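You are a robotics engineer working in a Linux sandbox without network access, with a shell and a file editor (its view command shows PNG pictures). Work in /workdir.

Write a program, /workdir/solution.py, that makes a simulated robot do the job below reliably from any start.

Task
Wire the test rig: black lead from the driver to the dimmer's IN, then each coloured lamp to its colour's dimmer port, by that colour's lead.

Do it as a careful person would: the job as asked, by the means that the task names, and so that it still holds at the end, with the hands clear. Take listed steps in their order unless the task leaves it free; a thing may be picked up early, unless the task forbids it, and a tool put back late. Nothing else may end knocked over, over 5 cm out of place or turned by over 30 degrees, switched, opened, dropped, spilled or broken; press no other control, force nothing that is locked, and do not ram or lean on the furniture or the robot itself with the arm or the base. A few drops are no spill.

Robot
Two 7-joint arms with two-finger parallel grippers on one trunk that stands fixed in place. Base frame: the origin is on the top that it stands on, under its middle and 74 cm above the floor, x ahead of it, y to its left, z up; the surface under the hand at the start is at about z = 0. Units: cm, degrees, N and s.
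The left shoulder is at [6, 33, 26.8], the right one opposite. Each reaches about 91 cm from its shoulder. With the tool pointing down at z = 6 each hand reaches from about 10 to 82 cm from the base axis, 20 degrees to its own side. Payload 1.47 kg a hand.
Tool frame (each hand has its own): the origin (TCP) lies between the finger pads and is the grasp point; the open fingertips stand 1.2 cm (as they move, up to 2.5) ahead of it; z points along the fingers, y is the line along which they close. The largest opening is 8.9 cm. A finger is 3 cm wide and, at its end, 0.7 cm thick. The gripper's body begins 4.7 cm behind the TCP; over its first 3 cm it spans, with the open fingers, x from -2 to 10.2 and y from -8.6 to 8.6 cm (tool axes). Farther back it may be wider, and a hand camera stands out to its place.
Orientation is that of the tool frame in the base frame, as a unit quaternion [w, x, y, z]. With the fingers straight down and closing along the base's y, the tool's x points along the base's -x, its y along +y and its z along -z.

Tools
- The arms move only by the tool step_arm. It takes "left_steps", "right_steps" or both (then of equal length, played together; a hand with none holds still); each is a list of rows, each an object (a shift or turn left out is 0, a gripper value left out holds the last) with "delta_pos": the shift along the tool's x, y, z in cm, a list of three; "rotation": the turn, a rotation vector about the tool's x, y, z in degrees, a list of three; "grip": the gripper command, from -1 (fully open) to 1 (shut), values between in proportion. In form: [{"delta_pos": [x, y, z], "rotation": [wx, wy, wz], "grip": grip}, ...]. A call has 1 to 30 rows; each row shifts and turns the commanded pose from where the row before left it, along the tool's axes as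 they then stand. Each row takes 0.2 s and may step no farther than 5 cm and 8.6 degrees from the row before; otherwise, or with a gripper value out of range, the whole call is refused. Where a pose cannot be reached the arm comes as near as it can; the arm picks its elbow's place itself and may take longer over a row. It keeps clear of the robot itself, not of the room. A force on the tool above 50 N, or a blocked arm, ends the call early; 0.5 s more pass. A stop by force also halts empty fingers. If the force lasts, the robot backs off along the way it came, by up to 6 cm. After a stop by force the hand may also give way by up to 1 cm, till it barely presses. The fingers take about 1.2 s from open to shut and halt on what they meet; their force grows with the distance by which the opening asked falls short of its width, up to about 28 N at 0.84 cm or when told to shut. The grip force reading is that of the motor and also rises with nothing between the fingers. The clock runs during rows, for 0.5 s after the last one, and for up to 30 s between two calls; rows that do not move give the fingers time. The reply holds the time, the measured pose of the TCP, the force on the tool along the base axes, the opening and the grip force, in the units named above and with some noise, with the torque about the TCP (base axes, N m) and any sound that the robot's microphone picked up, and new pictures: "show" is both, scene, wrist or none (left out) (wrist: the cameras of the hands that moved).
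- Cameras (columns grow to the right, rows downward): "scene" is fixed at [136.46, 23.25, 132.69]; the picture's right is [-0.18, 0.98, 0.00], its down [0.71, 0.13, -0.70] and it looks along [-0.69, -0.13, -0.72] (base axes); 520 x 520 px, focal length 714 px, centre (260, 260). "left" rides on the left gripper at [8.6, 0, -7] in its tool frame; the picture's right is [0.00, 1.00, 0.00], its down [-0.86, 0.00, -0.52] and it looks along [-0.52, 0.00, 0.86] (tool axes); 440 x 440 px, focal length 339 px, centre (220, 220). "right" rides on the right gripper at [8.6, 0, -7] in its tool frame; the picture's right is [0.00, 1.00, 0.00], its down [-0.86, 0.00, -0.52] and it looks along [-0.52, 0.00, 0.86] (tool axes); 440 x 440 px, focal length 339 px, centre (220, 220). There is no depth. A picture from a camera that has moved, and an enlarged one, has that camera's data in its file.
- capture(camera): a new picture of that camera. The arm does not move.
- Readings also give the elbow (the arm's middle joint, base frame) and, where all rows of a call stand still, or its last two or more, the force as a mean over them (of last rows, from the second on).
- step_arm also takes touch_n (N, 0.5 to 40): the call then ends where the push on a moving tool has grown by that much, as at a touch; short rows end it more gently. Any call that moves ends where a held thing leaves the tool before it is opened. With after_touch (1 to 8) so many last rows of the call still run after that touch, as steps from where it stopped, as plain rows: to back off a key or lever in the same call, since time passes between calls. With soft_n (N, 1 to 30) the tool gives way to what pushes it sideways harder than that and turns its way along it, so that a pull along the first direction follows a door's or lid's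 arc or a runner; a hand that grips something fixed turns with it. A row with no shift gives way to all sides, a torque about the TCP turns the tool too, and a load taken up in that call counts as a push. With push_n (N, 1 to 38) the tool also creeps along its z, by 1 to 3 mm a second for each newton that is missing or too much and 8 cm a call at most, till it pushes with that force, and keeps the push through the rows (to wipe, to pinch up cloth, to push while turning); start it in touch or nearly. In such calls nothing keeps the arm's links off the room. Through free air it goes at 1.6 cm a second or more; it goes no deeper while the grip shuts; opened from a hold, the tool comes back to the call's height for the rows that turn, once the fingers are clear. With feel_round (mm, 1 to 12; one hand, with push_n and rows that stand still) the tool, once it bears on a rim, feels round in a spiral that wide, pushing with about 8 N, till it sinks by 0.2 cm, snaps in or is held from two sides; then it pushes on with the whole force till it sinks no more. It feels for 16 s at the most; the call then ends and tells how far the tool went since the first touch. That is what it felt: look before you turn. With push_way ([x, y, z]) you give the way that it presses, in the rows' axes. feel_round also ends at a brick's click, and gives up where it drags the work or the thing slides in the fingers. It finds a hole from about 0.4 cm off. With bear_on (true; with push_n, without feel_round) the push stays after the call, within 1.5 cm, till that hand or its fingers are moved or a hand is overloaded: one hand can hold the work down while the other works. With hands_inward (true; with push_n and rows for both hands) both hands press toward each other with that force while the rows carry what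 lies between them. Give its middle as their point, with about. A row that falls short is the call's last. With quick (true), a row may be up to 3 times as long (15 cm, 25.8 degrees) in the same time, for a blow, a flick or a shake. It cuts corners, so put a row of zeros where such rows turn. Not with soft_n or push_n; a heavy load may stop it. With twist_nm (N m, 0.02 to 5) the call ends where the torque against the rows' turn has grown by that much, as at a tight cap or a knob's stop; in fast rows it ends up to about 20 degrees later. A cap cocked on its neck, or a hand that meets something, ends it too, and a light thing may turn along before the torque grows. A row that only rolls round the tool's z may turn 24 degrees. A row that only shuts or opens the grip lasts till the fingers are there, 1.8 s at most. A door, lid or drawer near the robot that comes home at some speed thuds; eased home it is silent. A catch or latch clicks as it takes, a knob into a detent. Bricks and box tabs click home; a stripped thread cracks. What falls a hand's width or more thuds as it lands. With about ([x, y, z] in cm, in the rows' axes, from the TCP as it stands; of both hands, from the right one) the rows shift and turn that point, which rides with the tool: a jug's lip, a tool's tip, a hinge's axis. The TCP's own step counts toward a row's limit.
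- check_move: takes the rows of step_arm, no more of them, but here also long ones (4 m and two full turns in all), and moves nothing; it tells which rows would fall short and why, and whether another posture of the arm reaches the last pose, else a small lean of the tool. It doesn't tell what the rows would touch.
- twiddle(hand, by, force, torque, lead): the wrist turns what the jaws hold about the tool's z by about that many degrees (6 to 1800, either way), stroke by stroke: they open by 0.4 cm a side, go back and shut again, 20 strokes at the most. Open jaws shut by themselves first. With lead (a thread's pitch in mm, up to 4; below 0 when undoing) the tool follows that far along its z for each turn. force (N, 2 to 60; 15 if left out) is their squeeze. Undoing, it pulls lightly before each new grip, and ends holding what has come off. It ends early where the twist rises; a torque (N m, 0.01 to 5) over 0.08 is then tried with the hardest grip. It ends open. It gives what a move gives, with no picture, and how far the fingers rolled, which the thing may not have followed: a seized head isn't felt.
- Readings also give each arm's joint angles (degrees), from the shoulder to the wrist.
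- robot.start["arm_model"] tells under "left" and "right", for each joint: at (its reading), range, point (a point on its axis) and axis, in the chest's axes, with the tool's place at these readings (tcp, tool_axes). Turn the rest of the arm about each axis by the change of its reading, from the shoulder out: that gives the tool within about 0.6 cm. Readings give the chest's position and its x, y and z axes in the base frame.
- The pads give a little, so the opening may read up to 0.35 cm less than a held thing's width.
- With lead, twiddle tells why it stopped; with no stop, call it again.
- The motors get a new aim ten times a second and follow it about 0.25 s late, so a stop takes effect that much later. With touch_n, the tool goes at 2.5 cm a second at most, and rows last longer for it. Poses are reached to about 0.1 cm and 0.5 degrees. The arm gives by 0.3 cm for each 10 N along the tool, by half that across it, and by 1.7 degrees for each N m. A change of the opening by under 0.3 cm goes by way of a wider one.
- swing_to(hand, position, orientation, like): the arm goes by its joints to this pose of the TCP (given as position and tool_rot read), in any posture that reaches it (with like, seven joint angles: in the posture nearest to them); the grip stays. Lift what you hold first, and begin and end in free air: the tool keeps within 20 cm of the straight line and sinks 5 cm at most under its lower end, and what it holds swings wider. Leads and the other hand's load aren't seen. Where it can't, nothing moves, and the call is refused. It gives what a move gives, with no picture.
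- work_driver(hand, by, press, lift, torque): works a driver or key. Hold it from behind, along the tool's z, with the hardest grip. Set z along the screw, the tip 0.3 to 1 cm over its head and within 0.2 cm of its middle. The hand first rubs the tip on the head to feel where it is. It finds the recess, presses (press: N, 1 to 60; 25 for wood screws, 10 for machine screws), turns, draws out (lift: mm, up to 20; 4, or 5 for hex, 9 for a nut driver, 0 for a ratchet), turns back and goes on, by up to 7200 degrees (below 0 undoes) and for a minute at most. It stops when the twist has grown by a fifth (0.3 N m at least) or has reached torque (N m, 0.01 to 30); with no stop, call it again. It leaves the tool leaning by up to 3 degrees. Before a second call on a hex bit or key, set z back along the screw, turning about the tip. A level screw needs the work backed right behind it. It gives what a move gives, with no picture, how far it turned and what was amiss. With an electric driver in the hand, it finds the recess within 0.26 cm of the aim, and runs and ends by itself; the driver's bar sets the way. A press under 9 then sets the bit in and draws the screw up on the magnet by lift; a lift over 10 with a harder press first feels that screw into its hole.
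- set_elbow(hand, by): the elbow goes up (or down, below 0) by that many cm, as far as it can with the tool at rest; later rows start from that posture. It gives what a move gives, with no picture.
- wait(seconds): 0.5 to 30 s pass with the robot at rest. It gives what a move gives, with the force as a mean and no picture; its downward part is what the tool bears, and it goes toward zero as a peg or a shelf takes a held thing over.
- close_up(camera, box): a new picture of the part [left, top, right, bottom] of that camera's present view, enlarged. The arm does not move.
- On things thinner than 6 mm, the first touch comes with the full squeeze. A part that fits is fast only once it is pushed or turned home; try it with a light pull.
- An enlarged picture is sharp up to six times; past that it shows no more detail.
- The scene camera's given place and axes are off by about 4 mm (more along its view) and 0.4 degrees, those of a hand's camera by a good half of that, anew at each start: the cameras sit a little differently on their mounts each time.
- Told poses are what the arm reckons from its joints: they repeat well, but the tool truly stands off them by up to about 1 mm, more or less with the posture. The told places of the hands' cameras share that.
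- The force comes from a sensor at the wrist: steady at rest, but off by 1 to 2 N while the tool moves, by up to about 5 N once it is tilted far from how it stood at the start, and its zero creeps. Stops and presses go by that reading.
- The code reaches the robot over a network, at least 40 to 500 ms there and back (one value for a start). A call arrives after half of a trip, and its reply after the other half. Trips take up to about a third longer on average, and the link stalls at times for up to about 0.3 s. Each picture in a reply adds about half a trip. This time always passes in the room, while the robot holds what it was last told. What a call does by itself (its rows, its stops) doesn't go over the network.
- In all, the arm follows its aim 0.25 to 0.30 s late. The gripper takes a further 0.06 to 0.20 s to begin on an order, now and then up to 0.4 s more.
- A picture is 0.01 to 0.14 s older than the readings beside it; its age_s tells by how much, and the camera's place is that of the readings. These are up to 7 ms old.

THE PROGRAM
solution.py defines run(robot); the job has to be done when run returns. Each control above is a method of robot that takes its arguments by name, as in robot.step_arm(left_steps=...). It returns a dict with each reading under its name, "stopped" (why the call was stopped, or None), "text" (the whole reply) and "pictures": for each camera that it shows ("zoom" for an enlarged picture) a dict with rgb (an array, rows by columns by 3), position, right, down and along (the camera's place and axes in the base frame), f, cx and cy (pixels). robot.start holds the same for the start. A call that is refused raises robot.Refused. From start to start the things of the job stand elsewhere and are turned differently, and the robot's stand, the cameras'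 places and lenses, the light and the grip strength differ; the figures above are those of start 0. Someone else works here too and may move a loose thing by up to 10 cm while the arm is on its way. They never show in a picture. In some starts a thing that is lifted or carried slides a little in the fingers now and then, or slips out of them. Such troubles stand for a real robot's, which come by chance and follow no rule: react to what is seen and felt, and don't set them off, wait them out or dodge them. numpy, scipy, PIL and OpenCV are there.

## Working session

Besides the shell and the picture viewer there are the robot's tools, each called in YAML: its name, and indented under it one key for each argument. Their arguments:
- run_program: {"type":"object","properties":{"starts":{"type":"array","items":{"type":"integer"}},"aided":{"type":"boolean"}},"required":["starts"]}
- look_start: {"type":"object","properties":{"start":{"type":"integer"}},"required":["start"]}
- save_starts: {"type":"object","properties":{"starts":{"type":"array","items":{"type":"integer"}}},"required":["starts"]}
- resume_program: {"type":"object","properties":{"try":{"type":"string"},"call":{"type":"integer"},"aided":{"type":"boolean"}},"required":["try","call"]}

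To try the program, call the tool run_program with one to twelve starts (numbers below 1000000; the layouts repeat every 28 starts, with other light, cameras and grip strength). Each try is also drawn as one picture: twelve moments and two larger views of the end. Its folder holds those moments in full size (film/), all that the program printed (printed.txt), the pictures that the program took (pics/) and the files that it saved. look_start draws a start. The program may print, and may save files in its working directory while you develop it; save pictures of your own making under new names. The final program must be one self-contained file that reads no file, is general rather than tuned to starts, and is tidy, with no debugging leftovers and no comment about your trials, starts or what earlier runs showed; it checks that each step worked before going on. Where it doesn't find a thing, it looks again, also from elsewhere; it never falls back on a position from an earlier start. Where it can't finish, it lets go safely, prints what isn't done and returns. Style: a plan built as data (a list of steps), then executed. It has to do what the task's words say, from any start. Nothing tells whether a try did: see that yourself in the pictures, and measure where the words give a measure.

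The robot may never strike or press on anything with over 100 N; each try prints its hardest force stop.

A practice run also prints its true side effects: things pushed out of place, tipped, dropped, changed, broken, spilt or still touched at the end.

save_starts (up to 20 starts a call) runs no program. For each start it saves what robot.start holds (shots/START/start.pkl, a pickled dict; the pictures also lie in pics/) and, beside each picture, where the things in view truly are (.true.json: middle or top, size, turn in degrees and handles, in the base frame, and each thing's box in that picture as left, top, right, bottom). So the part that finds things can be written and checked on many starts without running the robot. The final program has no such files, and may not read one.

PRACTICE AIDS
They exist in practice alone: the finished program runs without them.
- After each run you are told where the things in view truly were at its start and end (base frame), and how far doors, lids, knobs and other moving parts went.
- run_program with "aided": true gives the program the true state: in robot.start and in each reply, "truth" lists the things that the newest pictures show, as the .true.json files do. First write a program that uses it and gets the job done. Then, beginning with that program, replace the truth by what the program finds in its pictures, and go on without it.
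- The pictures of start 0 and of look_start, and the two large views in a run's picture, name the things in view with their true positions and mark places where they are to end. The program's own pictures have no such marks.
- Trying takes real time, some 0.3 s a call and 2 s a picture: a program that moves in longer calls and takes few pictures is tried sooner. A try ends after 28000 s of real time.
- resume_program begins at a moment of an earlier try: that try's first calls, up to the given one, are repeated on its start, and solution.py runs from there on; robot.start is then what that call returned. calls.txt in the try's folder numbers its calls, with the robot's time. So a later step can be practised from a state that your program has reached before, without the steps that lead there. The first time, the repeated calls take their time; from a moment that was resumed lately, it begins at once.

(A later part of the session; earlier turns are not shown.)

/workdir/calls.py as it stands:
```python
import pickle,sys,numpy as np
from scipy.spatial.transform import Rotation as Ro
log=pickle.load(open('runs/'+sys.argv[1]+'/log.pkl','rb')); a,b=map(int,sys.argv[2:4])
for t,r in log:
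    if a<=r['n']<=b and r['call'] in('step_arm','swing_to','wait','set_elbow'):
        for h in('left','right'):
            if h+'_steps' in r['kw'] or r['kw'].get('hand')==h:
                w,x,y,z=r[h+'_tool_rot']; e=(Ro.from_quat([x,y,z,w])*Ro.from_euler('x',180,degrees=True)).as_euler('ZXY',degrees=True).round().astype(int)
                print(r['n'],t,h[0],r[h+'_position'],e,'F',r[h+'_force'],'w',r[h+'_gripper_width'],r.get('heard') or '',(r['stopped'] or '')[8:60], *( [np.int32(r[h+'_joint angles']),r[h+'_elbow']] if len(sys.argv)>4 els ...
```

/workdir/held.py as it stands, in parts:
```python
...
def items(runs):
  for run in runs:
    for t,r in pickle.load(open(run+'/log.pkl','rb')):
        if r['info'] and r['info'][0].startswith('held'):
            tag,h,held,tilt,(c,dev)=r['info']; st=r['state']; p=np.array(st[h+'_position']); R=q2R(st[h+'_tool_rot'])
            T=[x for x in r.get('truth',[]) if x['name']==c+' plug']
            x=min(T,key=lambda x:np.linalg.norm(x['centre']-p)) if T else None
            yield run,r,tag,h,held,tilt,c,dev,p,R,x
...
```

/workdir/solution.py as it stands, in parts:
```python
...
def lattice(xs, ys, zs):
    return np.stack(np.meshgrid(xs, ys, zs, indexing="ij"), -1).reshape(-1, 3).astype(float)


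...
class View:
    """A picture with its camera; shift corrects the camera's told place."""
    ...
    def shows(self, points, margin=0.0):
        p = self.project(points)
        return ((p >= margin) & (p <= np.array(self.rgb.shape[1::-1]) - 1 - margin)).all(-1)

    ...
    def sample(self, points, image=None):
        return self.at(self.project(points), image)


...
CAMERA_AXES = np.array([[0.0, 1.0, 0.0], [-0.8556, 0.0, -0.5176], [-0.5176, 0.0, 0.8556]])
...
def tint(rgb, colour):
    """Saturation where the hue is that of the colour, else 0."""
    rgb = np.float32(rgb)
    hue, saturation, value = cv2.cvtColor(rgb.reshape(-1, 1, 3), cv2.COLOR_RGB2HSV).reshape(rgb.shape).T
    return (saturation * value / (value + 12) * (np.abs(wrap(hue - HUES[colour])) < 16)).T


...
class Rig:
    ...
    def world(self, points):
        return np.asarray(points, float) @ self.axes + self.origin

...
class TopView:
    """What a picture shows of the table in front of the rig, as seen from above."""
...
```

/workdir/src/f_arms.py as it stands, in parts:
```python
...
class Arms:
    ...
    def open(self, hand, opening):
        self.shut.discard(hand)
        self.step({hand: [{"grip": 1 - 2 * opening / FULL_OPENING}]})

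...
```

```bash
cd /workdir && head -c 29000 src/g_job.py
```

```text
# ---------------------------------------------------------------- the job

@dataclass(frozen=True)
class Step:
    """One step of the plan.

    To lay out a lead draws its plugs clear of the rig; to plug it in puts one into its socket on the device;
    to secure it presses its plugs home again if a snag has tugged at the wiring since they went in.
    """
    action: str
    colour: str
    device: str = ""

    @property
    def socket(self):
        return self.colour, self.device

    def __str__(self):
        return f"{self.action} the {self.colour} lead" + (f" at the {self.device}" if self.device else "")


PLAN = [
    *(Step("lay out", colour) for colour in ("blue", "red", "yellow", "black")),
    Step("plug in", "black", "driver"), Step("plug in", "black", "dimmer"),
    *(Step("plug in", colour, device) for colour in ("yellow", "red", "blue") for device in ("lamp", "dimmer")),
    *(Step("secure", colour) for colour in COLOURS),
]
SOCKETS = [step.socket for step in PLAN if step.device]
TRIES = {"lay out": 5, "plug in": 12, "secure": 1}

HOVER_HEIGHT = 13.0
CARRY_HEIGHT = 8.5
READY_OPENING = 2.9
PLUG_HELD = (1.15, 2.8)
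LEAD_HELD = 0.1
TEST_PULL = 2.5
GIVE = 0.04     # cm by which arm and fingers yield for each newton


def name_sockets(candidates):
    """The best candidate for each socket; of the two black ones, the dimmer's is next to its coloured ports."""
    sockets, black = {}, []
    for _, name, place in sorted(candidates, key=lambda c: -c[0]):
        if name[0] != "black":
            sockets.setdefault(name, place)
        elif all(np.linalg.norm(place - other) > 3 for other in black):
            black.append(place)
    ports = [place for name, place in sockets.items() if name[1] == "dimmer"]
    if ports and len(black) >= 2:
        black = sorted(black[:2], key=lambda place: min(np.linalg.norm(place - port) for port in ports))
        sockets["black", "dimmer"], sockets["black", "driver"] = black
    return sockets


def face_normal(sockets, about):
    places = np.array(list(sockets.values())) * [1, 1, 0]
    normal = np.cross(UP, np.linalg.svd(places - places.mean(0))[2][0])
    return normal * np.sign(normal @ about)


def pinpoint_socket(view, place, normal):
    """The middle of the socket that lies about at the place, from a near view."""
    spotted = [c for c in spot_sockets(view, normal) if np.linalg.norm(c[2] - place) < 2]
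    if spotted:
        place = max(spotted, key=lambda c: c[0])[2]
    rim = plate_rim(view, place, normal)
    LOG("socket (", place, rim is not None)
    if rim is None:
        return place

    def misfit(shift):
        centre = place + [*shift, 0]
        return np.linalg.norm(view.on_plane(rim, centre, normal) - centre, axis=1) - SOCKET_RADIUS

    return place + [*least_squares(misfit, [0.0, 0.0]).x, 0]


def near_any(place, places, distance):
    return any(np.linalg.norm((place - other)[:2]) < distance for other in places)


@dataclass
class Record:
    """What the earlier tries of a step came to."""
    tries: int = 0
    freed: int = 0
    snags: int = 0
    mirages: list = field(default_factory=list)     # where a plug seemed to be, but was not
    misses: list = field(default_factory=list)      # where the plug could not be taken
    bad_spots: list = field(default_factory=list)   # where the lead could not be taken
    short_arm: str = ""                             # the hand that last failed to reach
    occupancy: float = 1.0                          # how much of the seated plug can be seen
    reason: str = "its turn did not come"


class Job:
    def __init__(self, robot):
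        self.robot = robot
        self.arms = Arms(robot)
        self.lookouts = {hand: Pose(np.array([43.0, 4.5 + 20.5 * side, 32.0]), 0.0) for hand, side in SIDE.items()}
        self.rig = None
        self.done = set()
        self.doubted = set()
        self.strained = set()
        self.records = defaultdict(Record)
        self.tops, self.surveyed = [], None

    @property
    def filled(self):
        return {step.socket for step in self.done | self.doubted if step.device}

    # -- looking

    def find_rig(self):
        arms = self.arms
        for hand in SIDE:
            arms.swing(hand, self.lookouts[hand])
        pictures, candidates = [], []
        for shift in ((0, 0, 0), (-3, 10, -8), (-3, -10, -8), (10, 0, 0), (5, 15, 0), (5, -20, 0)):
            arms.move({hand: [self.lookouts[hand].moved(shift)] for hand in SIDE}, opening=FULL_OPENING)
            for hand in SIDE:
                pictures.append((hand, arms.picture(hand)))
                candidates += spot_sockets(View(pictures[-1][1]), heading(0))
            sockets = name_sockets(candidates)
            if len(sockets) == len(SOCKETS):
                break
        else:
            raise Setback("the rig's sockets were not all found")
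        normal = face_normal(sockets, heading(0))
        names = sorted(sockets, key=lambda name: sockets[name][1])
        near = {}
        for pair in zip(names[4:], names[:4]):
            arms.move({hand: [Pose(sockets[name] + 10 * normal + 6 * UP, yaw_of(normal), 25.0)]
                       for hand, name in zip(SIDE, pair)})
            near.update({name: (hand, arms.picture(hand)) for hand, name in zip(SIDE, pair)})
        pictures += near.values()
        for hand in SIDE:
            arms.camera_shift[hand] = camera_shift([p for h, p in pictures if h == hand], arms.opening(hand))
        sockets = {name: pinpoint_socket(arms.view_of(*near[name]), sockets[name], normal) for name in names}
        self.rig = rig = Rig(sockets, face_normal(sockets, normal))
        self.lookouts = {hand: Pose(rig.world([19.0, np.mean(rig.ends) + 20.5 * side, 32.0]), yaw_of(rig.normal))
                         for hand, side in SIDE.items()}

    def rising_to(self, hand, goal):
        """Waypoints that bring the empty hand up first and then to the goal."""
        pose = self.arms.pose(hand)
        return [pose.moved(max(0.0, HOVER_HEIGHT - pose.position[2]) * UP), goal]

    def top_view(self, hand):
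        return TopView(self.arms.look(hand), self.rig, self.filled)

    def look_down(self, shift=(0, 0, 0)):
        arms = self.arms
        goals = {hand: self.lookouts[hand].moved(shift) for hand in SIDE}
        arms.move({hand: self.rising_to(hand, goal) for hand, goal in goals.items()}, opening=READY_OPENING)
        for hand, goal in goals.items():
            if not arms.is_at(hand, goal):
                arms.swing(hand, goal)
        return [self.top_view(hand) for hand in SIDE]

    def survey(self):
        """Looks over the table, and puts in doubt the steps whose plugs may have come out."""
        if self.arms.state is self.surveyed:
            return
        self.tops = self.look_down()
        self.surveyed = self.arms.state
        popped = self.arms.heard("pop")
        for step in [step for step in self.done if step.device]:
            occupancy = max(top.occupancy(step.socket) for top in self.tops)
            if occupancy < 0.93: LOG("OCCUPANCY", step, occupancy)
            if popped or occupancy < self.records[step].occupancy - 0.16:
                self.records[step].occupancy = occupancy
                self.doubt(step)

    def doubt(self, step):
        self.done.remove(step)
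        self.doubted.add(step)

    def loose_plugs(self, step):
        """The loose plugs of the step's lead, from as many places as it takes to see them."""
        wanted = 2 - sum(colour == step.colour for colour, _ in self.filled)
        plugs, tops = [], self.tops
        for shift in ((-6, 12, -6), (-6, -14, -6), (6, 0, -8), None):
            for plug in sorted((p for top in tops for p in top.plugs(step.colour)), key=lambda p: -p.score):
                if not near_any(plug.middle, [p.middle for p in plugs], 2):
                    plug.score -= 0.3 * near_any(plug.middle, self.records[step].mirages, 1)
                    plugs.append(plug)
            if shift is None or sum(plug.score > 0.58 for plug in plugs) >= wanted:
                break
            tops = self.look_down(shift)
            self.tops = self.tops + tops
        LOG("survey", plugs)
        return sorted(plugs, key=lambda p: -p.score)[:wanted]

    def choose_hand(self, step, *places):
        def effort(hand):
            return max(self.arms.span(hand, place) for place in places) + 30 * (hand == self.records[step].short_arm)

        return min(SIDE, key=effort)

    def hover(self, hand, plug):
        position = plug.middle * [1, 1, 0] + 1.5 * heading(plug.yaw) + HOVER_HEIGHT * UP
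        position = position + max(0.0, 4 - self.rig.local(position)[0]) * self.rig.normal
        bearing = self.arms.bearing(hand, position)
        return Pose(position, bearing + np.clip(wrap(plug.yaw + 180 - bearing), -160, 160))

    def approach(self, step, hand, plug, *places):
        """Brings the hand over the plug and the other hand clear of all the places; finds the plug again from there."""
        other = OTHER[hand]
        lookout = self.lookouts[other]
        room = max(SIDE[other] * (place - lookout.position)[1] for place in (plug.middle, *places)) + 30
        parked = lookout.moved([0, SIDE[other] * np.clip(room, 0, 18), 0])
        for _ in range(3):
            self.arms.move({hand: [self.hover(hand, plug)], other: [parked]})
            top = self.top_view(hand)
            found = top.plugs(plug.colour)
            LOG("close", found)
            if not found:
                self.records[step].mirages.append(plug.middle)
                raise Setback("the plug is not where it was seen")
            before, plug = plug, max(found, key=lambda p: p.score - 0.02 * np.linalg.norm(p.middle - plug.middle))
            if np.linalg.norm(plug.middle - before.middle) < 2.5 and abs(wrap(plug.yaw - before.yaw)) < 25:
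                break
        return top, plug

    # -- taking hold and letting go

    def take(self, step, hand, grasps):
        """Goes down in the first grasp that the arm reaches and shuts the hand, unless it lands on something."""
        arms = self.arms
        for grasp in grasps[:8]:
            pose = grasp.pose
            pose.yaw = arms.wrist_yaw(hand, pose.position, pose.yaw)
            above, near = (pose.moved(-back * pose.axes[:, 2]) for back in (8.0, 2.0))
            if not arms.reaches(hand, above, pose):
                self.records[step].short_arm = hand
                continue
            LOG("grasp", hand, grasp)
            arms.go(hand, above, near, pace=2.5, opening=grasp.opening)
            arms.move({hand: [pose]}, pace=0.5, touch_n=6)
            LOG("down", arms.pose(hand).position[2] - pose.position[2], arms.force(hand))
            if arms.pose(hand).position[2] < pose.position[2] + 0.4:
                sink = (grasp.opening - grasp.width - 0.2) / 2 * abs(np.tan(np.radians(pose.roll)))
                if sink > 0.06:
                    arms.open(hand, grasp.width + 0.2)
                    arms.move({hand: [pose.moved(sink * pose.axes[:, 2])]}, touch_n=6)
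                arms.close(hand)
            LOG("width", arms.opening(hand), arms.state[hand + "_finger_force"])
            return grasp
        return None

    def let_go(self, hand):
        """Opens the hand a little and draws it back along its fingers."""
        arms = self.arms
        pose = arms.pose(hand)
        if hand in arms.shut:
            play = 1.0 if self.rig.local(pose.position)[0] < 7.5 else 1.7
            arms.open(hand, min(arms.opening(hand) + play, FULL_OPENING))
        if pose.position[2] < HOVER_HEIGHT - 3:
            arms.move({hand: [pose.moved((pose.position[2] - HOVER_HEIGHT + 1) * pose.axes[:, 2])]}, pace=2.5)

    def put_down(self, hand):
        """Lowers what the hand may be carrying to the table, clear of the rig, and lets go."""
        arms = self.arms
        pose = arms.pose(hand)
        if hand in arms.shut and arms.opening(hand) > LEAD_HELD and pose.position[2] > 4:
            away = pose.moved(max(0.0, 9 - self.rig.local(pose.position)[0]) * self.rig.normal)
            arms.move({hand: [away]}, pace=1.0)
            arms.move({hand: [away.moved((3.0 - away.position[2]) * UP)]}, pace=0.5, touch_n=4)
        self.let_go(hand)

    def draw(self, step, hand, waypoints, pace):
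        """Moves a hand that holds a lead; where that snags, it stops and gives slack before a plug is pulled out."""
        arms, record = self.arms, self.records[step]
        start = arms.pose(hand).position
        for _ in range(3):
            arrived = arms.move({hand: waypoints}, pace=pace, touch_n=min(5.5 + pace + 1.5 * record.snags, 15))
            taut = np.linalg.norm(arms.force(hand)) > (3.5 if arrived else 2.2)
            if taut:
                self.strained |= self.filled
            if not arms.holds(hand, (LEAD_HELD, PLUG_HELD[1])):
                raise Setback("the lead slipped out of the fingers")
            if arrived:
                return
            if not arms.state["stopped"]:
                record.short_arm = hand
            elif taut:
                record.snags += 1
                back = start - arms.pose(hand).position
                arms.move({hand: [arms.pose(hand).moved(4 * back / max(4.0, np.linalg.norm(back)))]}, pace=1.0)
                raise Setback("the lead snagged")
            waypoints = waypoints[-1:]
        raise Setback("the lead could not be moved to its place")

    def free_plug(self, step, hand, top, plug, far_end):
        """Draws a plug that the fingers cannot get at into the open, by its lead."""
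        arms, record = self.arms, self.records[step]
        record.freed += 1

        def options():
            path = top.trace(plug)
            return path, [g for g in lead_grasps(top, plug, path) if not near_any(g.pose.position, record.bad_spots, 1.5)]

        path, grasps = options()
        if not grasps or grasps[0].cost > 6:
            out, along, _ = self.rig.local(plug.middle - 10 * heading(plug.yaw))
            arms.move({hand: self.rising_to(hand, Pose(self.rig.world([max(out + 3, 9), along, 27]), yaw_of(self.rig.normal)))})
            top = self.top_view(hand)
            path, grasps = options()
        grasp = self.take(step, hand, grasps)
        if grasp is None:
            raise Setback("neither the plug nor its lead can be got at")
        record.bad_spots.append(grasp.pose.position)
        if not arms.holds(hand, (LEAD_HELD, grasp.width + 0.08)):
            raise Setback("the lead could not be taken on its own")
        pose = arms.pose(hand)
        path = path[:np.argmin(np.linalg.norm(path - pose.position, axis=1)) + 1]
        anchored = any(colour == step.colour for colour, _ in self.filled)
        shift = clearing_shift(self.tops, plug, path, far_end, anchored, 6 if step.device and record.freed > 1 else 3)
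        LOG("shift", shift, towed(plug, path, shift))
        lifted = pose.moved(1.7 * UP)
        self.draw(step, hand, [lifted, lifted.moved(shift)], 0.5)
        arms.move({hand: [pose.moved(shift + 0.3 * UP)]}, pace=0.5, touch_n=4)
        record.bad_spots.clear()
        self.let_go(hand)

    def pick_up(self, step):
        """Takes the step's plug; gives the hand and how it holds the plug."""
        arms, record, socket = self.arms, self.records[step], self.rig.sockets[step.socket]
        other_socket = next(self.rig.sockets[name] for name in SOCKETS if name[0] == step.colour and name != step.socket)
        plugs = sorted(self.loose_plugs(step), key=lambda p: (p.score > 0.45, p.middle @ (socket - other_socket)))
        if not plugs:
            raise Setback("no loose plug is in sight")
        hand = self.choose_hand(step, plugs[-1].middle, socket)
        top, plug = self.approach(step, hand, plugs[-1], socket)
        grasps = [] if near_any(plug.middle, record.misses, 1.5) else plug_grasps(top, plug, bold=record.freed >= 3)
        if self.take(step, hand, grasps) is None:
            record.misses.clear()
            self.free_plug(step, hand, top, plug, plugs[0].middle if len(plugs) == 2 else other_socket)
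            raise Setback("the plug first had to be drawn into the open")
        record.misses.append(plug.middle)
        pose = arms.pose(hand)
        if not arms.holds(hand, (PLUG_HELD[0], PLUG_WIDTH + 0.06 + 0.012 * abs(pose.roll))):
            raise Setback("the plug was not gripped squarely")
        middle = plug.middle * [1, 1, np.cos(np.radians(pose.roll)) + abs(np.sin(np.radians(pose.roll)))]
        x, _, z = pose.axes.T @ (middle - pose.position)
        self.carry(step, hand, pose.moved(pose.axes[:, 2] * (CARRY_HEIGHT - pose.position[2]) / pose.axes[2, 2]))
        hold = self.check_hold(step, hand, Hold(x, z, pose.tilt))
        record.misses.clear()
        return hand, hold

    def carry(self, step, hand, goal):
        self.draw(step, hand, [goal], 1.5)
        if not self.arms.holds(hand, PLUG_HELD):
            raise Setback("the plug slipped out of the fingers")

    def check_hold(self, step, hand, hold):
        """Looks how the plug sits in the fingers now; a lead caught on top of it is put up with only at the last."""
        TAG("held", hand, hold.middle, hold.tilt, step)
        view, shift = self.arms.look(hand, HAND_BOX), self.arms.camera_shift[hand]
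        hold = find_hold(view, shift, step.colour, hold)
        if hold is None or not hold.is_sound():
            raise Setback("the plug does not sit well in the fingers")
        if self.records[step].tries < 6 and carries_other_lead(view, shift, step.colour, hold):
            raise Setback("another lead came up with the plug")
        return hold

    # -- plugging in

    def facing(self, step, hold, gap, rise=0.0):
        """The pose that puts the held plug's pin in front of the step's socket by the gap."""
        middle = self.rig.sockets[step.socket] + (PIN_TIP + gap) * self.rig.normal + rise * UP
        pose = Pose(middle, yaw_of(self.rig.normal), hold.tilt)
        return pose.moved(-pose.axes @ hold.middle)

    def push(self, hand, force, **options):
        """Presses the held plug toward the rig; tells whether it snapped in."""
        arms = self.arms
        arms.heard("snap")
        arms.step({hand: [{}] * 10}, push_n=force, push_way=(arms.pose(hand).axes.T @ -self.rig.normal).tolist(), **options)
        LOG("push", arms.state.get("heard"), arms.force(hand), [v for k, v in arms.state.items() if "since" in k])
        return arms.heard("snap")

    def resists_pull(self, hand):
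        """Tries the held plug with a light pull, and eases off again."""
        arms, normal = self.arms, self.rig.normal
        start, pull = arms.pose(hand).position, -arms.force(hand) @ normal
        for _ in range(4):
            arms.nudge(hand, GIVE * (TEST_PULL + 1.5 - pull) * normal)
            pull = -arms.force(hand) @ normal
            if pull > TEST_PULL:
                break
        drawn = (arms.pose(hand).position - start) @ normal
        arms.nudge(hand, -GIVE * (pull + 1) * normal)
        LOG("pull", pull, drawn, _)
        return pull > TEST_PULL and drawn < 0.4 and arms.holds(hand, PLUG_HELD)

    def withdraw(self, hand):
        self.arms.go(hand, self.arms.pose(hand).moved(2.5 * self.rig.normal), pace=1.0)
        self.arms.heard("pop")

    def insert(self, step):
        arms = self.arms
        hand, hold = self.pick_up(step)
        self.carry(step, hand, self.facing(step, hold, 5.5, 2.4))
        for search in (5, 8, 8):
            hold = self.check_hold(step, hand, hold)
            arms.go(hand, self.facing(step, hold, 1.5, 2.0), self.facing(step, hold, 0.8), pace=1.2)
            hold = self.check_hold(step, hand, hold)
            arms.go(hand, self.facing(step, hold, 0.6))
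            snapped = self.push(hand, 17, feel_round=search)
            depth = (self.facing(step, hold, 0.0).position - arms.pose(hand).position) @ self.rig.normal
            LOG("depth", depth)
            if not snapped and 0.45 < depth < 1.3:
                snapped = self.push(hand, 24)
            if snapped and self.resists_pull(hand):
                self.records[step].occupancy = 1.0
                self.let_go(hand)
                return
            self.withdraw(hand)
            arms.go(hand, self.facing(step, hold, 5.5, 2.4), pace=1.0)
        raise Setback("the plug did not go home")

    def reseat(self, step):
        """Takes a plug that still sits in its socket, presses it home and tries it."""
        arms, socket = self.arms, self.rig.sockets[step.socket]
        self.doubted.discard(step)
        hand = self.choose_hand(step, socket)
        other = OTHER[hand]
        pose = self.facing(step, Hold(-OVERHANG - 0.15, 2.1, WORK_TILT), PLUG_HALF - PIN_TIP)
        arms.move({hand: [pose.moved(7 * UP)], other: [self.lookouts[other].moved([0, 12 * SIDE[other], 0])]})
        arms.go(hand, pose, pace=0.5, touch_n=6)
        arms.close(hand)
        if not arms.holds(hand, PLUG_HELD):
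            raise Setback("the plug is out of its socket")
        self.push(hand, 17)
        if not self.resists_pull(hand):
            self.withdraw(hand)
            raise Setback("the plug has come loose")
        self.let_go(hand)

    # -- the plan

    def lay_out(self, step):
        plugs = sorted(self.loose_plugs(step), key=lambda p: (not too_near(self.rig, p), self.rig.local(p.middle)[0]))
        if plugs and too_near(self.rig, plugs[0]):
            hand = self.choose_hand(step, plugs[0].middle)
            top, plug = self.approach(step, hand, plugs[0], plugs[0].middle - 15 * heading(plugs[0].yaw))
            self.free_plug(step, hand, top, plug, plugs[1].middle if len(plugs) == 2 else None)
            raise Setback("a plug first had to be drawn into the open")

    def plug_in(self, step):
        if step in self.doubted:
            self.reseat(step)
        else:
            self.insert(step)
        self.strained.discard(step.socket)

    def secure(self, step):
        for plugged in [s for s in self.done if s.colour == step.colour and s.socket in self.strained]:
            self.records[plugged].tries = 0
            self.doubt(plugged)

    def next_step(self, plan):
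        """The first step that is still to do; no lamp is wired while the black lead is not in."""
        for step in plan:
            if step not in self.done:
                if self.records[step].tries < TRIES[step.action]:
                    return step
                if step.device and step.colour == "black":
                    break
        return None

    def free_hands(self):
        for hand in SIDE:
            with suppress(self.robot.Refused):
                self.put_down(hand)

    def execute(self, plan):
        actions = {"lay out": self.lay_out, "plug in": self.plug_in, "secure": self.secure}
        self.survey()
        while step := self.next_step(plan):
            self.records[step].tries += 1
            try:
                LOG("STEP", step)
                actions[step.action](step)
                self.done.add(step)
            except (Setback, self.robot.Refused) as setback:
                LOG("SETBACK", setback)
                self.records[step].reason = str(setback)
                self.free_hands()
            self.survey()

    def stand_clear(self):
        self.free_hands()
        with suppress(self.robot.Refused):
            self.arms.move({hand: self.rising_to(hand, self.lookouts[hand]) for hand in SIDE})


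def run(robot):
    job = Job(robot)
    try:
        job.find_rig()
        job.execute(PLAN)
    except (Setback, robot.Refused) as setback:
        print(f"Cannot go on: {setback}.")
    finally:
        job.stand_clear()
    left = [step for step in PLAN if step.device and step not in job.done]
    for step in left:
        print(f"Not done: {step} ({job.records[step].reason}).")
    if not left:
        print("The rig is wired.")
```

```bash
cd /workdir && tail -c +29001 src/g_job.py; cat src/z_dev.py; cat build.sh ev.sh lg.sh ed.py
```

```text
import pickle, sys, traceback
_log, _lines, _tag, _st = [], [], [None], {"n": 0, "t": 0, "pics": 0}
np.set_printoptions(precision=2, suppress=True, legacy="1.25")
def LOG(*a):
    import re
    s = " ".join(str(x) for x in a)
    s = re.sub(r"(\.\d\d)\d+", r"\1", s).replace("array", "")
    _lines.append(f"[{_st['n']} p{_st['pics']-1} t{_st['t']:.0f}] " + s)
def TAG(*a): _tag[0] = tuple(x.socket if isinstance(x, Step) else x for x in a)
class _Proxy:
    def __init__(s, r): s._r = r; s.start = r.start; s.Refused = r.Refused; s.last = r.start
    def __getattr__(s, name):
        def call(**kw):
            _st["n"] += 1
            rep = getattr(s._r, name)(**kw)
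            if "time" in rep: _st["t"] = rep["time"]; s.last = rep
            if rep.get("heard") and rep.get("heard") != "snap": LOG("HEARD", rep["heard"])
            if rep.get("stopped") and "feel_round" not in kw: LOG("STOP", rep["stopped"][:110])
            if name == "check_move" and "short" in rep["text"]: LOG("CHECK", rep["text"][:200])
            _st["pics"] += len(rep.get("pictures", {}))
            f = sys._getframe(1); names = []
            while f: names.append(f.f_code.co_name); f = f.f_back
            who = [n for n in names if n in Job.__dict__]
            j = _st.get("job")
            _log.append((([n for n in who if n not in ("top_view", "look_down")] or [""])[0], dict(rep, call=name, kw=kw, n=_st["n"], info=_tag[0], state={k: v for k, v in s.last.items() if k not in ("pictures", "truth")},
                        shift=dict(j.arms.camera_shift), filled=set(j.filled), rig=j.rig and (dict(j.rig.sockets), j.rig.normal))))
            _tag[0] = None
            return rep
        return call
_run, _init = run, Job.__init__
def _init2(s, r): _init(s, r); _st["job"] = s
Job.__init__ = _init2
def run(robot):
    try:
        _run(_Proxy(robot))
    except Exception:
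        LOG(traceback.format_exc()); raise
    finally:
        pickle.dump(_log, open("log.pkl", "wb")); open("log.txt", "w").write("\n".join(_lines) + "\n")
_secure = Job.secure
def _secure2(s, step):
    if FORCE_SECURE: s.strained |= {n for n in s.filled if n[0] == step.colour}
    _secure(s, step)
Job.secure = _secure2
FORCE_SECURE = False
#!/bin/bash
cd /workdir; cat src/[a-g]_*.py src/z_dev.py > solution.py; python3 -c "import solution"
#!/bin/bash
# only the eventful steps
for r in "$@"; do r=$(basename $r); echo "== $r"; ./lg.sh $r | awk '/STEP/{s=$0; sub(/STEP /,"",s); sub(/ the /," ",s); sub(/ lead( at the)?/,"",s)} /SETBACK|HEARD|OCCUP.* 0\.([0-7]|8[0-7]|8$)|CHECK|Trace|Error|limit|left the tool/{ $1="";$2="";$3=""; sub(/ +SETBACK/,""); sub(/(a|the) plug first had to be drawn into the open/,"FREED"); print s ":" $0}'; done
#!/bin/bash
# compact log
grep -v "socket (" runs/$1/log.txt | sed -E "s/Plug\(colour='([a-z]{3})[a-z]*', middle=\(\[ *([-0-9.]+) *, *([-0-9.]+) *, *[-0-9. ]+\]\), yaw=(-?[0-9]+)[.0-9]*, score=([0-9.]+)\)/\1(\2,\3,\4,\5)/g; s/Grasp\(pose=Pose\(position=\(//; s/Step\(colour=//; s/; the commanded pose.*(measured one|got|now l)//; s/stopped in row [0-9]+ //; s/it sank and bears again, or is held from two sides/sank/; s/the force on the tool changed by as much as was asked/touch/; s/opening=/o/; s/cost=/c/; s/yaw=/y/; s/tilt=/t/; s/roll=/r/; s/  +/ /g" | cut -c1-170
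def sub(f,a,b):
    f='src/'+f; s=open(f).read(); assert s.count(a)==1,(f,a,s.count(a)); open(f,'w').write(s.replace(a,b))
def between(f,a,b,new):
    f='src/'+f; s=open(f).read(); i=s.index(a); j=s.index(b,i) if b else len(s); open(f,'w').write(s[:i]+new+s[j:])
```

```bash
cd /workdir && ls runs | tail -12; ./lg.sh 019_*20035* 2>/dev/null | head -5; r=$(ls runs | grep 019 | grep 20035); ./lg.sh $r | head -90; cat why.py pic.py
```

```text
018_start1008
018_start1009
018_start1010
018_start1024
019_start1010
019_start1024
019_start20020
019_start20024
019_start20035
019_start20039
019_start20040
019_start20041
[20 p11 t27] STEP lay out the blue lead
[20 p11 t27] survey [blu(42.66,37.25,94,0.86), blu(44.67,-1.64,-87,0.84)]
[20 p11 t27] STEP lay out the red lead
[20 p11 t27] survey [red(32.11,-19.52,-81,0.86), red(28.16,31.58,96,0.85)]
[22 p12 t32] close [red(28.13,31.48,94,0.88)]
[20 p11 t27] STEP lay out the blue lead
[20 p11 t27] survey [blu(42.66,37.25,94,0.86), blu(44.67,-1.64,-87,0.84)]
[20 p11 t27] STEP lay out the red lead
[20 p11 t27] survey [red(32.11,-19.52,-81,0.86), red(28.16,31.58,96,0.85)]
[22 p12 t32] close [red(28.13,31.48,94,0.88)]
[23 p12 t32] grasp left [28.91, 28.13, 2.79]), y-85.49, t0.0, r-14), o1.4, width=0.8, c2.95)
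[25 p12 t35] down 0.11 [-0.1 0. 0.2]
[26 p12 t37] width 0.76 24.8
[26 p12 t37] shift [3.75 0. 0. ] (([31.88, 31.48, 0.7 ]), 94.5)
[30 p12 t44] SETBACK a plug first had to be drawn into the open
[33 p14 t48] STEP lay out the red lead
[33 p14 t48] survey [red(32.11,-19.53,-81,0.87), red(32.04,31.66,89,0.86)]
[33 p14 t48] STEP lay out the yellow lead
[42 p20 t57] survey [yel(40.51,-29.79,-59,0.88), yel(25.88,19.56,98,0.56), yel(43.21,48.97,3,0.53)]
[44 p21 t61] close [yel(25.84,19.49,97,0.77)]
[47 p22 t65] grasp left [27.4 , 16.27, 2.99]), y-82.49, t0.0, r-26), o1.9, width=0.8, c6.17)
[49 p22 t71] down -0.06 [ 0. -0.3 0.2]
[52 p22 t75] STOP (left hand): the held thing left the tool
[52 p22 t75] width 0.0 17.5
[52 p22 t75] SETBACK the lead could not be taken on its own
[57 p24 t81] STEP lay out the yellow lead
[66 p30 t90] survey [yel(40.49,-29.72,-60,0.88)]
[69 p32 t93] STEP lay out the black lead
[69 p32 t93] survey [bla(42.44,-21.69,-85,0.84), bla(39.98,17.28,93,0.78)]
[69 p32 t93] STEP plug in the black lead at the driver
[69 p32 t93] survey [bla(42.44,-21.69,-85,0.84), bla(39.98,17.28,93,0.78)]
[71 p33 t97] close [bla(42.56,-21.71,-85,0.86)]
[72 p33 t97] grasp right [ 42.5 , -20.89, 2.75]), y94.49, t5.0, r0), o2.9, width=1.4, c0.0)
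[74 p33 t101] down 0.11 [0. 0.5 0. ]
[75 p33 t103] width 1.41 25.2
[77 p34 t106] hold [-0.75 2.23 5.19] 0.73 1.0
[77 p34 t106] other 0.0
[79 p35 t111] hold [-0.75 2.23 5.19] 0.69 1.0
[79 p35 t111] other 0.0
[81 p36 t114] hold [-0.77 2.27 5.19] 0.70 1.0
[81 p36 t114] other 0.0
[83 p36 t120] push snap [1.8 0.2 0.2] [[-0.9, -0.05, 0.05]]
[83 p36 t120] depth 1.47
[85 p36 t121] pull 4.79 0.01 0
[90 p38 t126] STEP plug in the black lead at the dimmer
[90 p38 t126] survey [bla(39.94,16.86,88,0.79)]
[92 p39 t130] close [bla(39.96,16.66,87,0.85)]
[93 p39 t130] grasp left [39.92, 15.83, 2.75]), y-92.24, t5.0, r0), o2.9, width=1.4, c0.0)
[95 p39 t133] down 0.05 [-0.2 -0.5 0. ]
[96 p39 t135] width 1.41 24.9
[98 p40 t138] hold [-0.79 2.38 4.71] 0.76 1.0
[98 p40 t138] other 0.0
[100 p41 t147] hold [-0.79 2.38 4.71] 0.81 1.0
[100 p41 t147] other 0.0
[102 p42 t149] hold [-0.79 2.38 4.71] 0.68 1.0
[102 p42 t149] other 0.0
[104 p42 t156] push snap [ 1.2 -0.5 -0.9] [[-0.95, -0.05, 0.02]]
[104 p42 t156] depth 1.57
[106 p42 t157] pull 3.39 0.01 0
[111 p44 t162] OCCUPANCY plug in the black lead at the driver 0.91
[111 p44 t162] STEP plug in the yellow lead at the lamp
[120 p50 t172] survey [yel(40.45,-29.68,-60,0.88), yel(25.55,22.12,99,0.51)]
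[122 p51 t176] close [yel(25.33,19.45,93,0.49)]
[124 p52 t177] close [yel(25.34,19.51,94,0.53)]
[127 p53 t180] grasp left [ 32.51, -10.85, 2.52]), y-70.00, t0.0, r0.0), o1.3, width=0.4, c18.68)
[129 p53 t186] down 0.23 [-1.2 1.7 4.8]
[130 p53 t188] width 0.0 20.1
[130 p53 t188] SETBACK the lead could not be taken on its own
[135 p55 t194] STEP plug in the yellow lead at the lamp
[144 p61 t203] survey [yel(40.41,-29.62,-61,0.87), yel(25.58,19.57,99,0.48)]
[146 p62 t207] close [yel(25.38,19.5,97,0.58)]
[148 p63 t211] SETBACK neither the plug nor its lead can be got at
[151 p65 t214] STEP plug in the yellow lead at the lamp
[160 p71 t223] survey [yel(40.37,-29.57,-61,0.86), yel(43.28,48.95,3,0.54)]
[162 p72 t230] close []
[162 p72 t230] SETBACK the plug is not where it was seen
[165 p74 t236] STEP plug in the yellow lead at the lamp
[174 p80 t246] survey [yel(40.45,-29.65,-61,0.88), yel(43.19,49.02,9,0.23)]
[176 p81 t250] close []
[176 p81 t250] SETBACK the plug is not where it was seen
[181 p83 t257] STEP plug in the yellow lead at the lamp
[190 p89 t267] survey [yel(40.45,-29.67,-62,0.58)]
[192 p90 t271] close []
[192 p90 t271] SETBACK the plug is not where it was seen
[197 p92 t279] STEP plug in the yellow lead at the lamp
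[206 p98 t288] survey [yel(40.43,-29.64,-61,0.58)]
[208 p99 t292] close []
[208 p99 t292] SETBACK the plug is not where it was seen
[213 p101 t300] OCCUPANCY plug in the black lead at the driver 0.91
[213 p101 t300] STEP plug in the yellow lead at the lamp
[222 p107 t309] survey [yel(40.42,-29.68,-61,0.58)]
[224 p108 t313] close []
[224 p108 t313] SETBACK the plug is not where it was seen
[229 p110 t321] STEP plug in the yellow lead at the lamp
[238 p116 t331] survey [yel(40.46,-29.69,-61,0.58)]
import pickle,sys,numpy as np,cv2
from solution import *
ims=[]
for spec in sys.argv[1:]:
    run,n,colour=spec.split(':'); n=int(n)
    log=pickle.load(open('runs/'+run+'/log.pkl','rb'))
    r=[r for t,r in log if r['n']==n][0]
    hand,p=list(r['pictures'].items())[0]
    tool=np.array([p["right"],p["down"],p["along"]]).T@CAMERA_AXES
    top=TopView(View(p,tool@r['shift'][hand]),Rig(*r['rig']),r['filled'])
    if not top.plugs(colour): print(spec,'none'); continue
    plug=top.plugs(colour)[0]
    apart=1-cv2.dilate(top.outline(plug),disk(2))
    thin,thick=(i*apart for i in top.clutter()); w=top.wired(colour)
    yaw=plug.yaw+180; spot=plug.middle+OVERHANG*heading(yaw)
    print(len(ims),spec,'crossed',top.crossed(plug,-1.3,1.3,.45),top.crossed(plug,-4.5,-1.3,.1),[round(under_fingers(top,i,spot,yaw,.6,2.3),2) for i in (thin,thick,w)],len(plug_grasps(top,plug)))
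    c=top.cell(plug.middle); crop=lambda im:cv2.resize(cv2.getRectSubPix(np.uint8(np.clip(im,0,255)),(130,130),(float(c[0]),float(c[1]))),None,fx=1.3,fy=1.3)
    ims.append(np.vstack([crop(top.rgb),crop(np.dstack([thick,thin,w])*255)]))
while len(ims)%9: ims.append(ims[0]*0)
cv2.imwrite('v/a.png',np.vstack([np.hstack(ims[i:i+9]) for i in range(0,len(ims),9)])[:,:,::-1])
import pickle,sys,numpy as np,cv2
ims=[]
for spec in sys.argv[1:]:
    run,*ns=spec.split(':')
    log={r['n']:r for t,r in pickle.load(open('runs/'+run+'/log.pkl','rb'))}
    for n in ns:
        for p in log[int(n)]['pictures'].values():
            im=cv2.resize(np.uint8(p['rgb']),(380,380),interpolation=cv2.INTER_AREA); cv2.putText(im,run[4:]+':'+n,(3,14),0,.5,(255,0,255)); ims.append(im)
k=min(4,len(ims))
while len(ims)%k: ims.append(ims[0]*0)
cv2.imwrite('v/a.png',np.vstack([np.hstack(ims[i:i+k]) for i in range(0,len(ims),k)])[:,:,::-1])
```

```bash
cd /workdir && python3 pic.py 019_start20035:32:33:44:56:122:124:126:146 2>&1 | tail -3; python3 calls.py 019_start20035 28 66 | cut -c1-150
```

```text
28 free_plug l [32.74, 28.08, 3.15] [-85 -14   0] F [-0.2, -0.3, -0.2] w 0.76  
29 let_go l [32.73, 28.09, 3.13] [-85 -14   0] F [-0.5, -0.3, 0.0] w 2.43  
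30 let_go l [34.77, 28.27, 11.79] [-85 -14   0] F [0.0, -0.4, -0.2] w 2.43  
31 survey l [43.28, 25.63, 32.02] [0 0 0] F [0.0, -0.4, 0.1] w 2.93  
31 survey r [43.24, -15.37, 32.07] [0 0 0] F [0.1, 0.0, 0.0] w 2.89  
34 loose_plugs l [37.26, 37.61, 25.99] [0 0 0] F [0.2, -0.3, 0.1] w 2.93  
34 loose_plugs r [37.34, -3.33, 25.9] [0 0 0] F [0.2, 0.4, -0.1] w 2.89  
37 loose_plugs l [37.36, 11.74, 25.98] [0 0 0] F [0.1, 0.0, 0.0] w 2.93  
37 loose_plugs r [37.32, -29.37, 26.06] [0 0 0] F [0.0, -0.1, 0.1] w 2.89  
40 loose_plugs l [49.13, 25.36, 23.99] [0 0 0] F [0.1, -0.2, 0.0] w 2.93  
40 loose_plugs r [49.31, -15.55, 23.98] [0 0 0] F [0.1, 0.1, 0.0] w 2.89  
43 approach l [28.27, 21.14, 13.04] [-82   0   0] F [0.0, -0.5, 0.3] w 2.93  
43 approach r [43.31, -25.16, 32.08] [0 0 0] F [0.7, 0.4, -0.2] w 2.89  
45 free_plug l [33.28, 9.64, 27.01] [0 0 0] F [-0.2, -0.1, -0.3] w 2.93  
48 take l [28.23, 16.41, 4.86] [-83 -26   0] F [-0.4, -0.5, -0.1] w 1.84  
49 take l [27.38, 16.31, 2.93] [-82 -26   0] F [0.0, -0.3, 0.2] w 1.84  
50 take l [27.39, 16.31, 2.93] [-82 -26   0] F [-0.1, 0.0, -0.2] w 1.04  
51 take l [27.39, 16.2, 2.8] [-83 -26   0] F [-0.2, -0.3, 0.2] w 1.04  
52 take l [27.4, 16.21, 2.84] [-83 -26   0] F [0.2, -0.5, 0.7] w 0.0  in row 2 (left hand): the held thing left the tool; 
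53 let_go l [27.39, 16.2, 2.89] [-83 -26   0] F [0.1, -0.3, 0.2] w 1.01  
54 let_go l [31.42, 16.71, 11.05] [-83 -26   0] F [-0.6, -0.2, -0.3] w 1.01  
55 survey l [43.33, 25.59, 31.99] [0 0 0] F [0.0, -0.3, 0.0] w 2.89  
55 survey r [43.32, -15.39, 32.01] [0 0 0] F [0.0, -0.1, 0.0] w 2.89  
58 loose_plugs l [37.25, 37.59, 25.97] [0 0 0] F [-0.2, -0.2, -0.2] w 2.89  
58 loose_plugs r [37.3, -3.35, 26.01] [0 0 0] F [0.3, 0.7, 0.0] w 2.89  
61 loose_plugs l [37.17, 11.73, 25.96] [0 0 0] F [-0.1, -0.2, -0.1] w 2.89  
61 loose_plugs r [37.25, -29.44, 26.02] [0 0 0] F [0.1, 0.1, 0.3] w 2.89  
64 loose_plugs l [49.21, 25.39, 24.08] [0 0 0] F [0.0, -0.3, 0.3] w 2.89  
64 loose_plugs r [49.35, -15.46, 23.91] [0 0 0] F [0.4, 0.2, 0.2] w 2.89  
```

View /workdir/v/a.png

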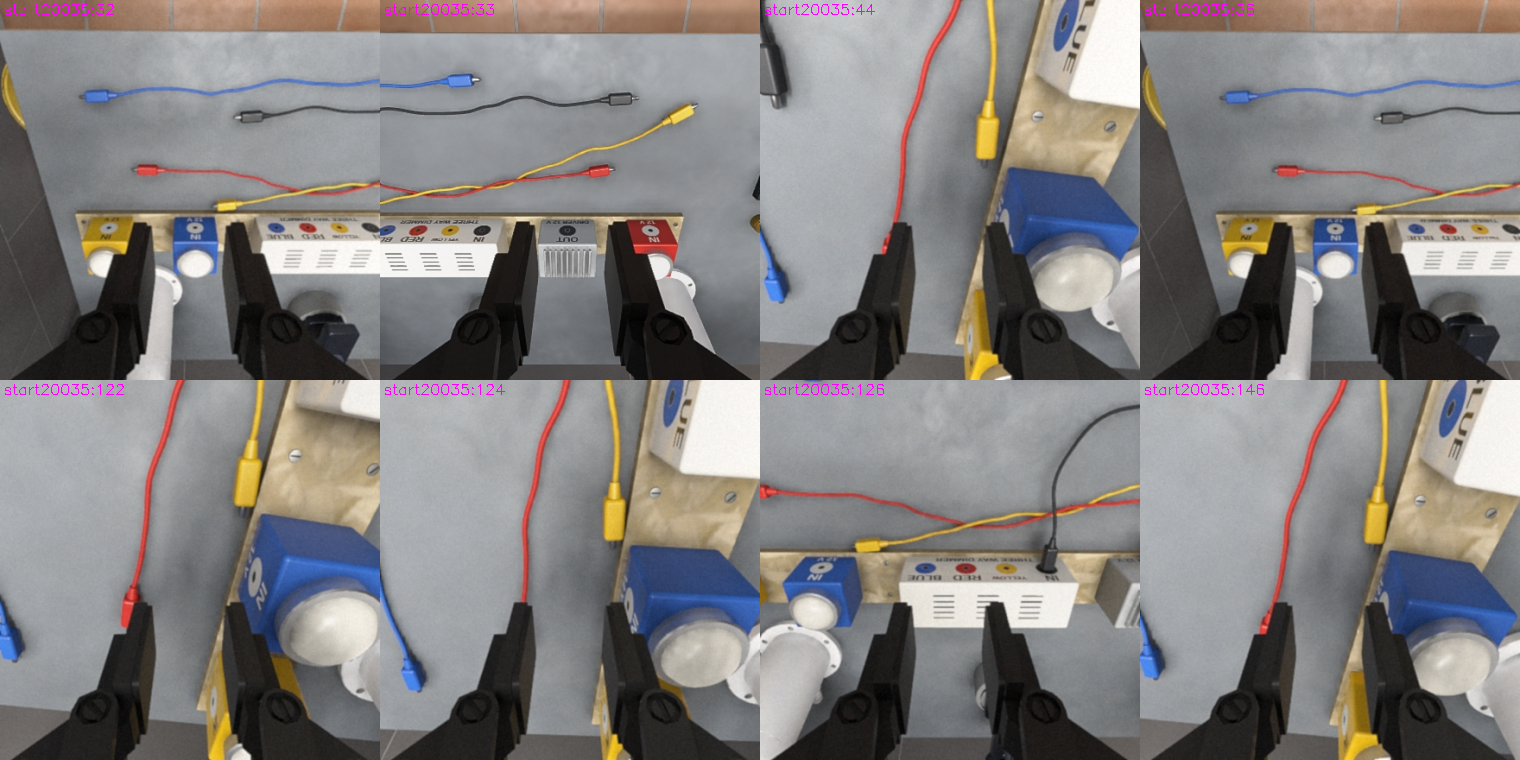

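```bash
cd /workdir && ls *.py *.sh | tr '\n' ' '; nproc; free -g | head -2; cat allhover.py | head -40; cat track.py; ls shots | wc -l
```

```text
allhover.py build.sh cal.py calls.py ed.py ends.py ev.sh events.py face.py held.py held2.py kin.py lg.sh lib0.py lm.py mont.py ortho.py pic.py slides.py solution.py story.py tc.py tc2.py tc3.py tdark.py th.py th2.py tl.py tlead.py tocc.py tother.py tp.py track.py tri.py ts.py tshift.py why.py 2
               total        used        free      shared  buff/cache   available
Mem:               3           0           3           0           0           3
import pickle,sys,numpy as np,cv2,glob,re,os
from multiprocessing import Pool
from solution import *
def one(d):
    out=[]
    log=pickle.load(open(d+'/log.pkl','rb'))
    txt=open(d+'/log.txt').read()
    for m in re.finditer(r"\[(\d+) p\d+ t\d+\] close \[Plug\(colour='(\w+)'",txt):
        n,colour=int(m[1]),m[2]
        r=[r for t,r in log if r['n']==n][0]
        hand,p=list(r['pictures'].items())[0]
        tool=np.array([p["right"],p["down"],p["along"]]).T@CAMERA_AXES
        top=TopView(View(p,tool@r['shift'][hand]),Rig(*r['rig']),r['filled'])
        plugs=top.plugs(colour)
        if not plugs: out.append((d,n,colour,'none')); continue
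        g=plug_grasps(top,plugs[0])
        out.append((d,n,colour,'near' if too_near(top.rig,plugs[0]) else round(g[0].cost,1) if g else 'EMPTY'))
    return out
if __name__=='__main__':
    res=sum(Pool(2).map(one,sys.argv[1:]),[])
    from collections import Counter
    print(Counter(str(r[3]) for r in res))
    print(' '.join(f"{os.path.basename(d)}:{n}:{c}" for d,n,c,x in res if x in('EMPTY','none')))
import pickle,numpy as np,sys
log=pickle.load(open('runs/'+sys.argv[1]+'/log.pkl','rb')); colour=sys.argv[2]; y=float(sys.argv[3])
last=None
for t,r in log:
    for x in r.get('truth') or []:
        if x['name']==colour+' plug' and abs(x['centre'][1]-y)<1.5 and x['centre'][0]<29:
            k=(x['centre'],x.get('tilt'),x.get('yaw'))
            if k!=last: print(r['n'],t,k)
            last=k
28
```

```bash
cd /workdir && cat > collect.py <<'E'
# gathers hand-camera pictures with a loose plug near the board (and a sample of others)
import pickle,glob,numpy as np,os,random
out=[];rest=[]
random.seed(1)
for d in sorted(glob.glob('runs/01[2-9]_*')):
    if not os.path.exists(d+'/log.pkl'): continue
    log=pickle.load(open(d+'/log.pkl','rb'))
    for t,r in log:
        if r['call']!='capture' or not r.get('rig') or not r.get('truth'): continue
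        hand,p=list(r['pictures'].items())[0]
        plugs=[(x['name'].split()[0],x['centre']) for x in r['truth'] if x['name'].endswith(' plug')]
        item=dict(run=os.path.basename(d),n=r['n'],who=t,hand=hand,p=p,shift=r['shift'][hand],rig=r['rig'],filled=r['filled'],plugs=plugs)
        if any(c[0]<26.9 and c[2]<2 for _,c in plugs): out.append(item)
        elif random.random()<0.05: rest.append(item)
print(len(out),len(rest))
pickle.dump(out,open('near.pkl','wb')); pickle.dump(rest,open('rest.pkl','wb'))
from collections import Counter
print(Counter((i['run'],k,round(c[0],0)) for i in out for k,c in i['plugs'] if c[0]<26.9 and c[2]<2))
E
python3 collect.py
```

```text
186 107
Counter({('019_start20035', 'yellow', 25.0): 137, ('019_start20035', 'yellow', 26.0): 20, ('018_start1010', 'black', 27.0): 7, ('014_start43', 'yellow', 26.0): 6, ('014_start50', 'black', 27.0): 6, ('017_start106', 'black', 27.0): 6, ('014_start32', 'yellow', 27.0): 4})
```

```bash
cd /workdir && cat > rimtest.py <<'E'
import pickle,numpy as np,cv2
from solution import *
items=pickle.load(open('near.pkl','rb')); rest=pickle.load(open('rest.pkl','rb'))
def mk(i):
    p=i['p']; tool=np.array([p["right"],p["down"],p["along"]]).T@CAMERA_AXES
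    return TopView(View(p,tool@i['shift']),Rig(*i['rig']),i['filled'])
if __name__=='__main__':
  seen=set()
  for i in rest+items:
    if i['run'] in seen or i['who']!='survey': continue
    seen.add(i['run'])
    top=mk(i); rig=top.rig
    pts=rig.world(lattice((0.45,),np.arange(rig.ends[0]+2,rig.ends[1]-2,0.2),(0.3,0.6,0.9)))
    pts=pts[top.view.shows(pts)]
    rgb=top.view.sample(pts,top.picture)
    t=tint(rgb,'yellow'); v=rgb.max(1)
    lead=tint(top.rgb,'yellow')[top.solid['yellow']>0]
    blk=top.rgb.max(2)[top.solid['black']>0]
    print(i['run'],np.percentile(t,[5,50,95]).round(2),np.percentile(v,[5,50,95]).round(),np.median(np.ptp(rgb,axis=1)).round(),'lead',np.percentile(lead,[50,90]).round(2) if len(lead) else '', np.percentile(blk,[50,90]).round() if len(blk) else '')
E
python3 rimtest.py | head -40
```

```text
014_start32 [0.   0.12 0.29] [105. 123. 135.] 17.0 lead [0.48 0.67] [ 81. 129.]
014_start34 [0.   0.1  0.48] [ 96. 123. 176.] 14.0 lead [0.47 0.57] 
014_start43 [0.   0.31 0.67] [ 86. 107. 205.] 37.0 lead [0.51 0.6 ] [68. 75.]
014_start47 [0.   0.07 0.26] [ 93. 112. 141.] 11.0 lead [0.52 0.67] [76. 96.]
014_start48 [0.   0.2  0.32] [104. 115. 145.] 25.0 lead [0.53 0.7 ] [ 76. 112.]
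014_start50 [0.   0.09 0.3 ] [ 82.  97. 135.] 15.0 lead [0.57 0.69] [58. 81.]
015_start59 [0.   0.24 0.36] [ 86. 105. 118.] 28.0 lead [0.52 0.62] [75. 90.]
015_start62 [0.   0.06 0.31] [ 75. 105. 181.] 14.0 lead [0.52 0.6 ] [74. 94.]
015_start64 [0.   0.22 0.58] [ 83. 106. 184.] 28.0 lead [0.51 0.57] [69. 86.]
015_start65 [0.   0.12 0.32] [ 88. 107. 204.] 22.0 lead [0.47 0.65] [70. 91.]
016_start34 [0.   0.26 0.34] [ 72.  95. 128.] 26.0 lead [0.55 0.63] [61. 85.]
016_start59 [0.   0.09 0.3 ] [ 82. 117. 144.] 15.0 lead [0.49 0.57] [ 80. 100.]
017_start102 [0.   0.19 0.33] [106. 122. 169.] 25.0 lead [0.54 0.62] [ 77. 107.]
017_start105 [0.   0.13 0.44] [ 94. 116. 197.] 19.0 lead [0.42 0.51] [ 86. 102.]
017_start90 [0.   0.11 0.3 ] [ 81. 106. 144.] 15.0 lead [0.55 0.64] [69. 87.]
017_start93 [0.   0.16 0.32] [ 95. 111. 148.] 20.0 lead [0.56 0.67] [66. 98.]
017_start94 [0.   0.12 0.47] [106. 131. 166.] 18.0 lead [0.48 0.57] [ 83. 103.]
017_start96 [0.   0.18 0.54] [ 98. 122. 227.] 29.0 lead [0.46 0.55] [ 87. 109.]
018_start1003 [0.   0.14 0.55] [ 81. 105. 199.] 19.0 lead [0.54 0.62] 
018_start1004 [0.   0.14 0.32] [ 97. 109. 138.] 18.0 lead [0.51 0.71] [68. 96.]
018_start1005 [0.   0.26 0.34] [104. 126. 145.] 32.0 lead [0.47 0.72] [104. 134.]
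018_start1007 [0.   0.18 0.32] [ 87. 116. 146.] 22.0 lead [0.5  0.59] 
018_start1008 [0.   0.21 0.52] [ 99. 128. 194.] 26.0 lead [0.49 0.6 ] [71. 83.]
018_start1009 [0.   0.18 0.52] [ 89. 111. 190.] 22.0 lead [0.5  0.58] [74. 83.]
018_start1010 [0.   0.11 0.5 ] [ 93. 111. 148.] 14.0 lead [0.48 0.58] 
018_start1024 [0.   0.13 0.31] [ 89. 110. 140.] 17.0 lead [0.56 0.63] [64. 87.]
019_start1010 [0.   0.09 0.48] [ 94. 117. 207.] 17.0 lead [0.48 0.58] 
019_start1024 [0.   0.14 0.33] [ 72. 103. 139.] 18.0 lead [0.52 0.62] [64. 86.]
019_start20020 [0.   0.16 0.31] [ 96. 118. 148.] 21.0 lead [0.51 0.6 ] [ 77. 103.]
019_start20024 [0.   0.16 0.3 ] [101. 127. 154.] 23.0 lead [0.46 0.69] [ 98. 116.]
019_start20039 [0.   0.06 0.22] [ 86. 105. 123.] 9.0 lead [0.55 0.67] [66. 97.]
019_start20040 [0.   0.22 0.5 ] [ 97. 121. 165.] 26.0 lead [0.47 0.56] [ 81. 102.]
019_start20041 [0.   0.13 0.32] [ 79. 102. 143.] 15.0 lead [0.55 0.68] [68. 87.]
017_start106 [0.   0.24 0.33] [ 89. 105. 143.] 27.0 lead [0.54 0.6 ] [68. 91.]
019_start20035 [0.   0.21 0.62] [ 92. 113. 153.] 26.0 lead [0.49 0.63] [ 92. 116.]
```

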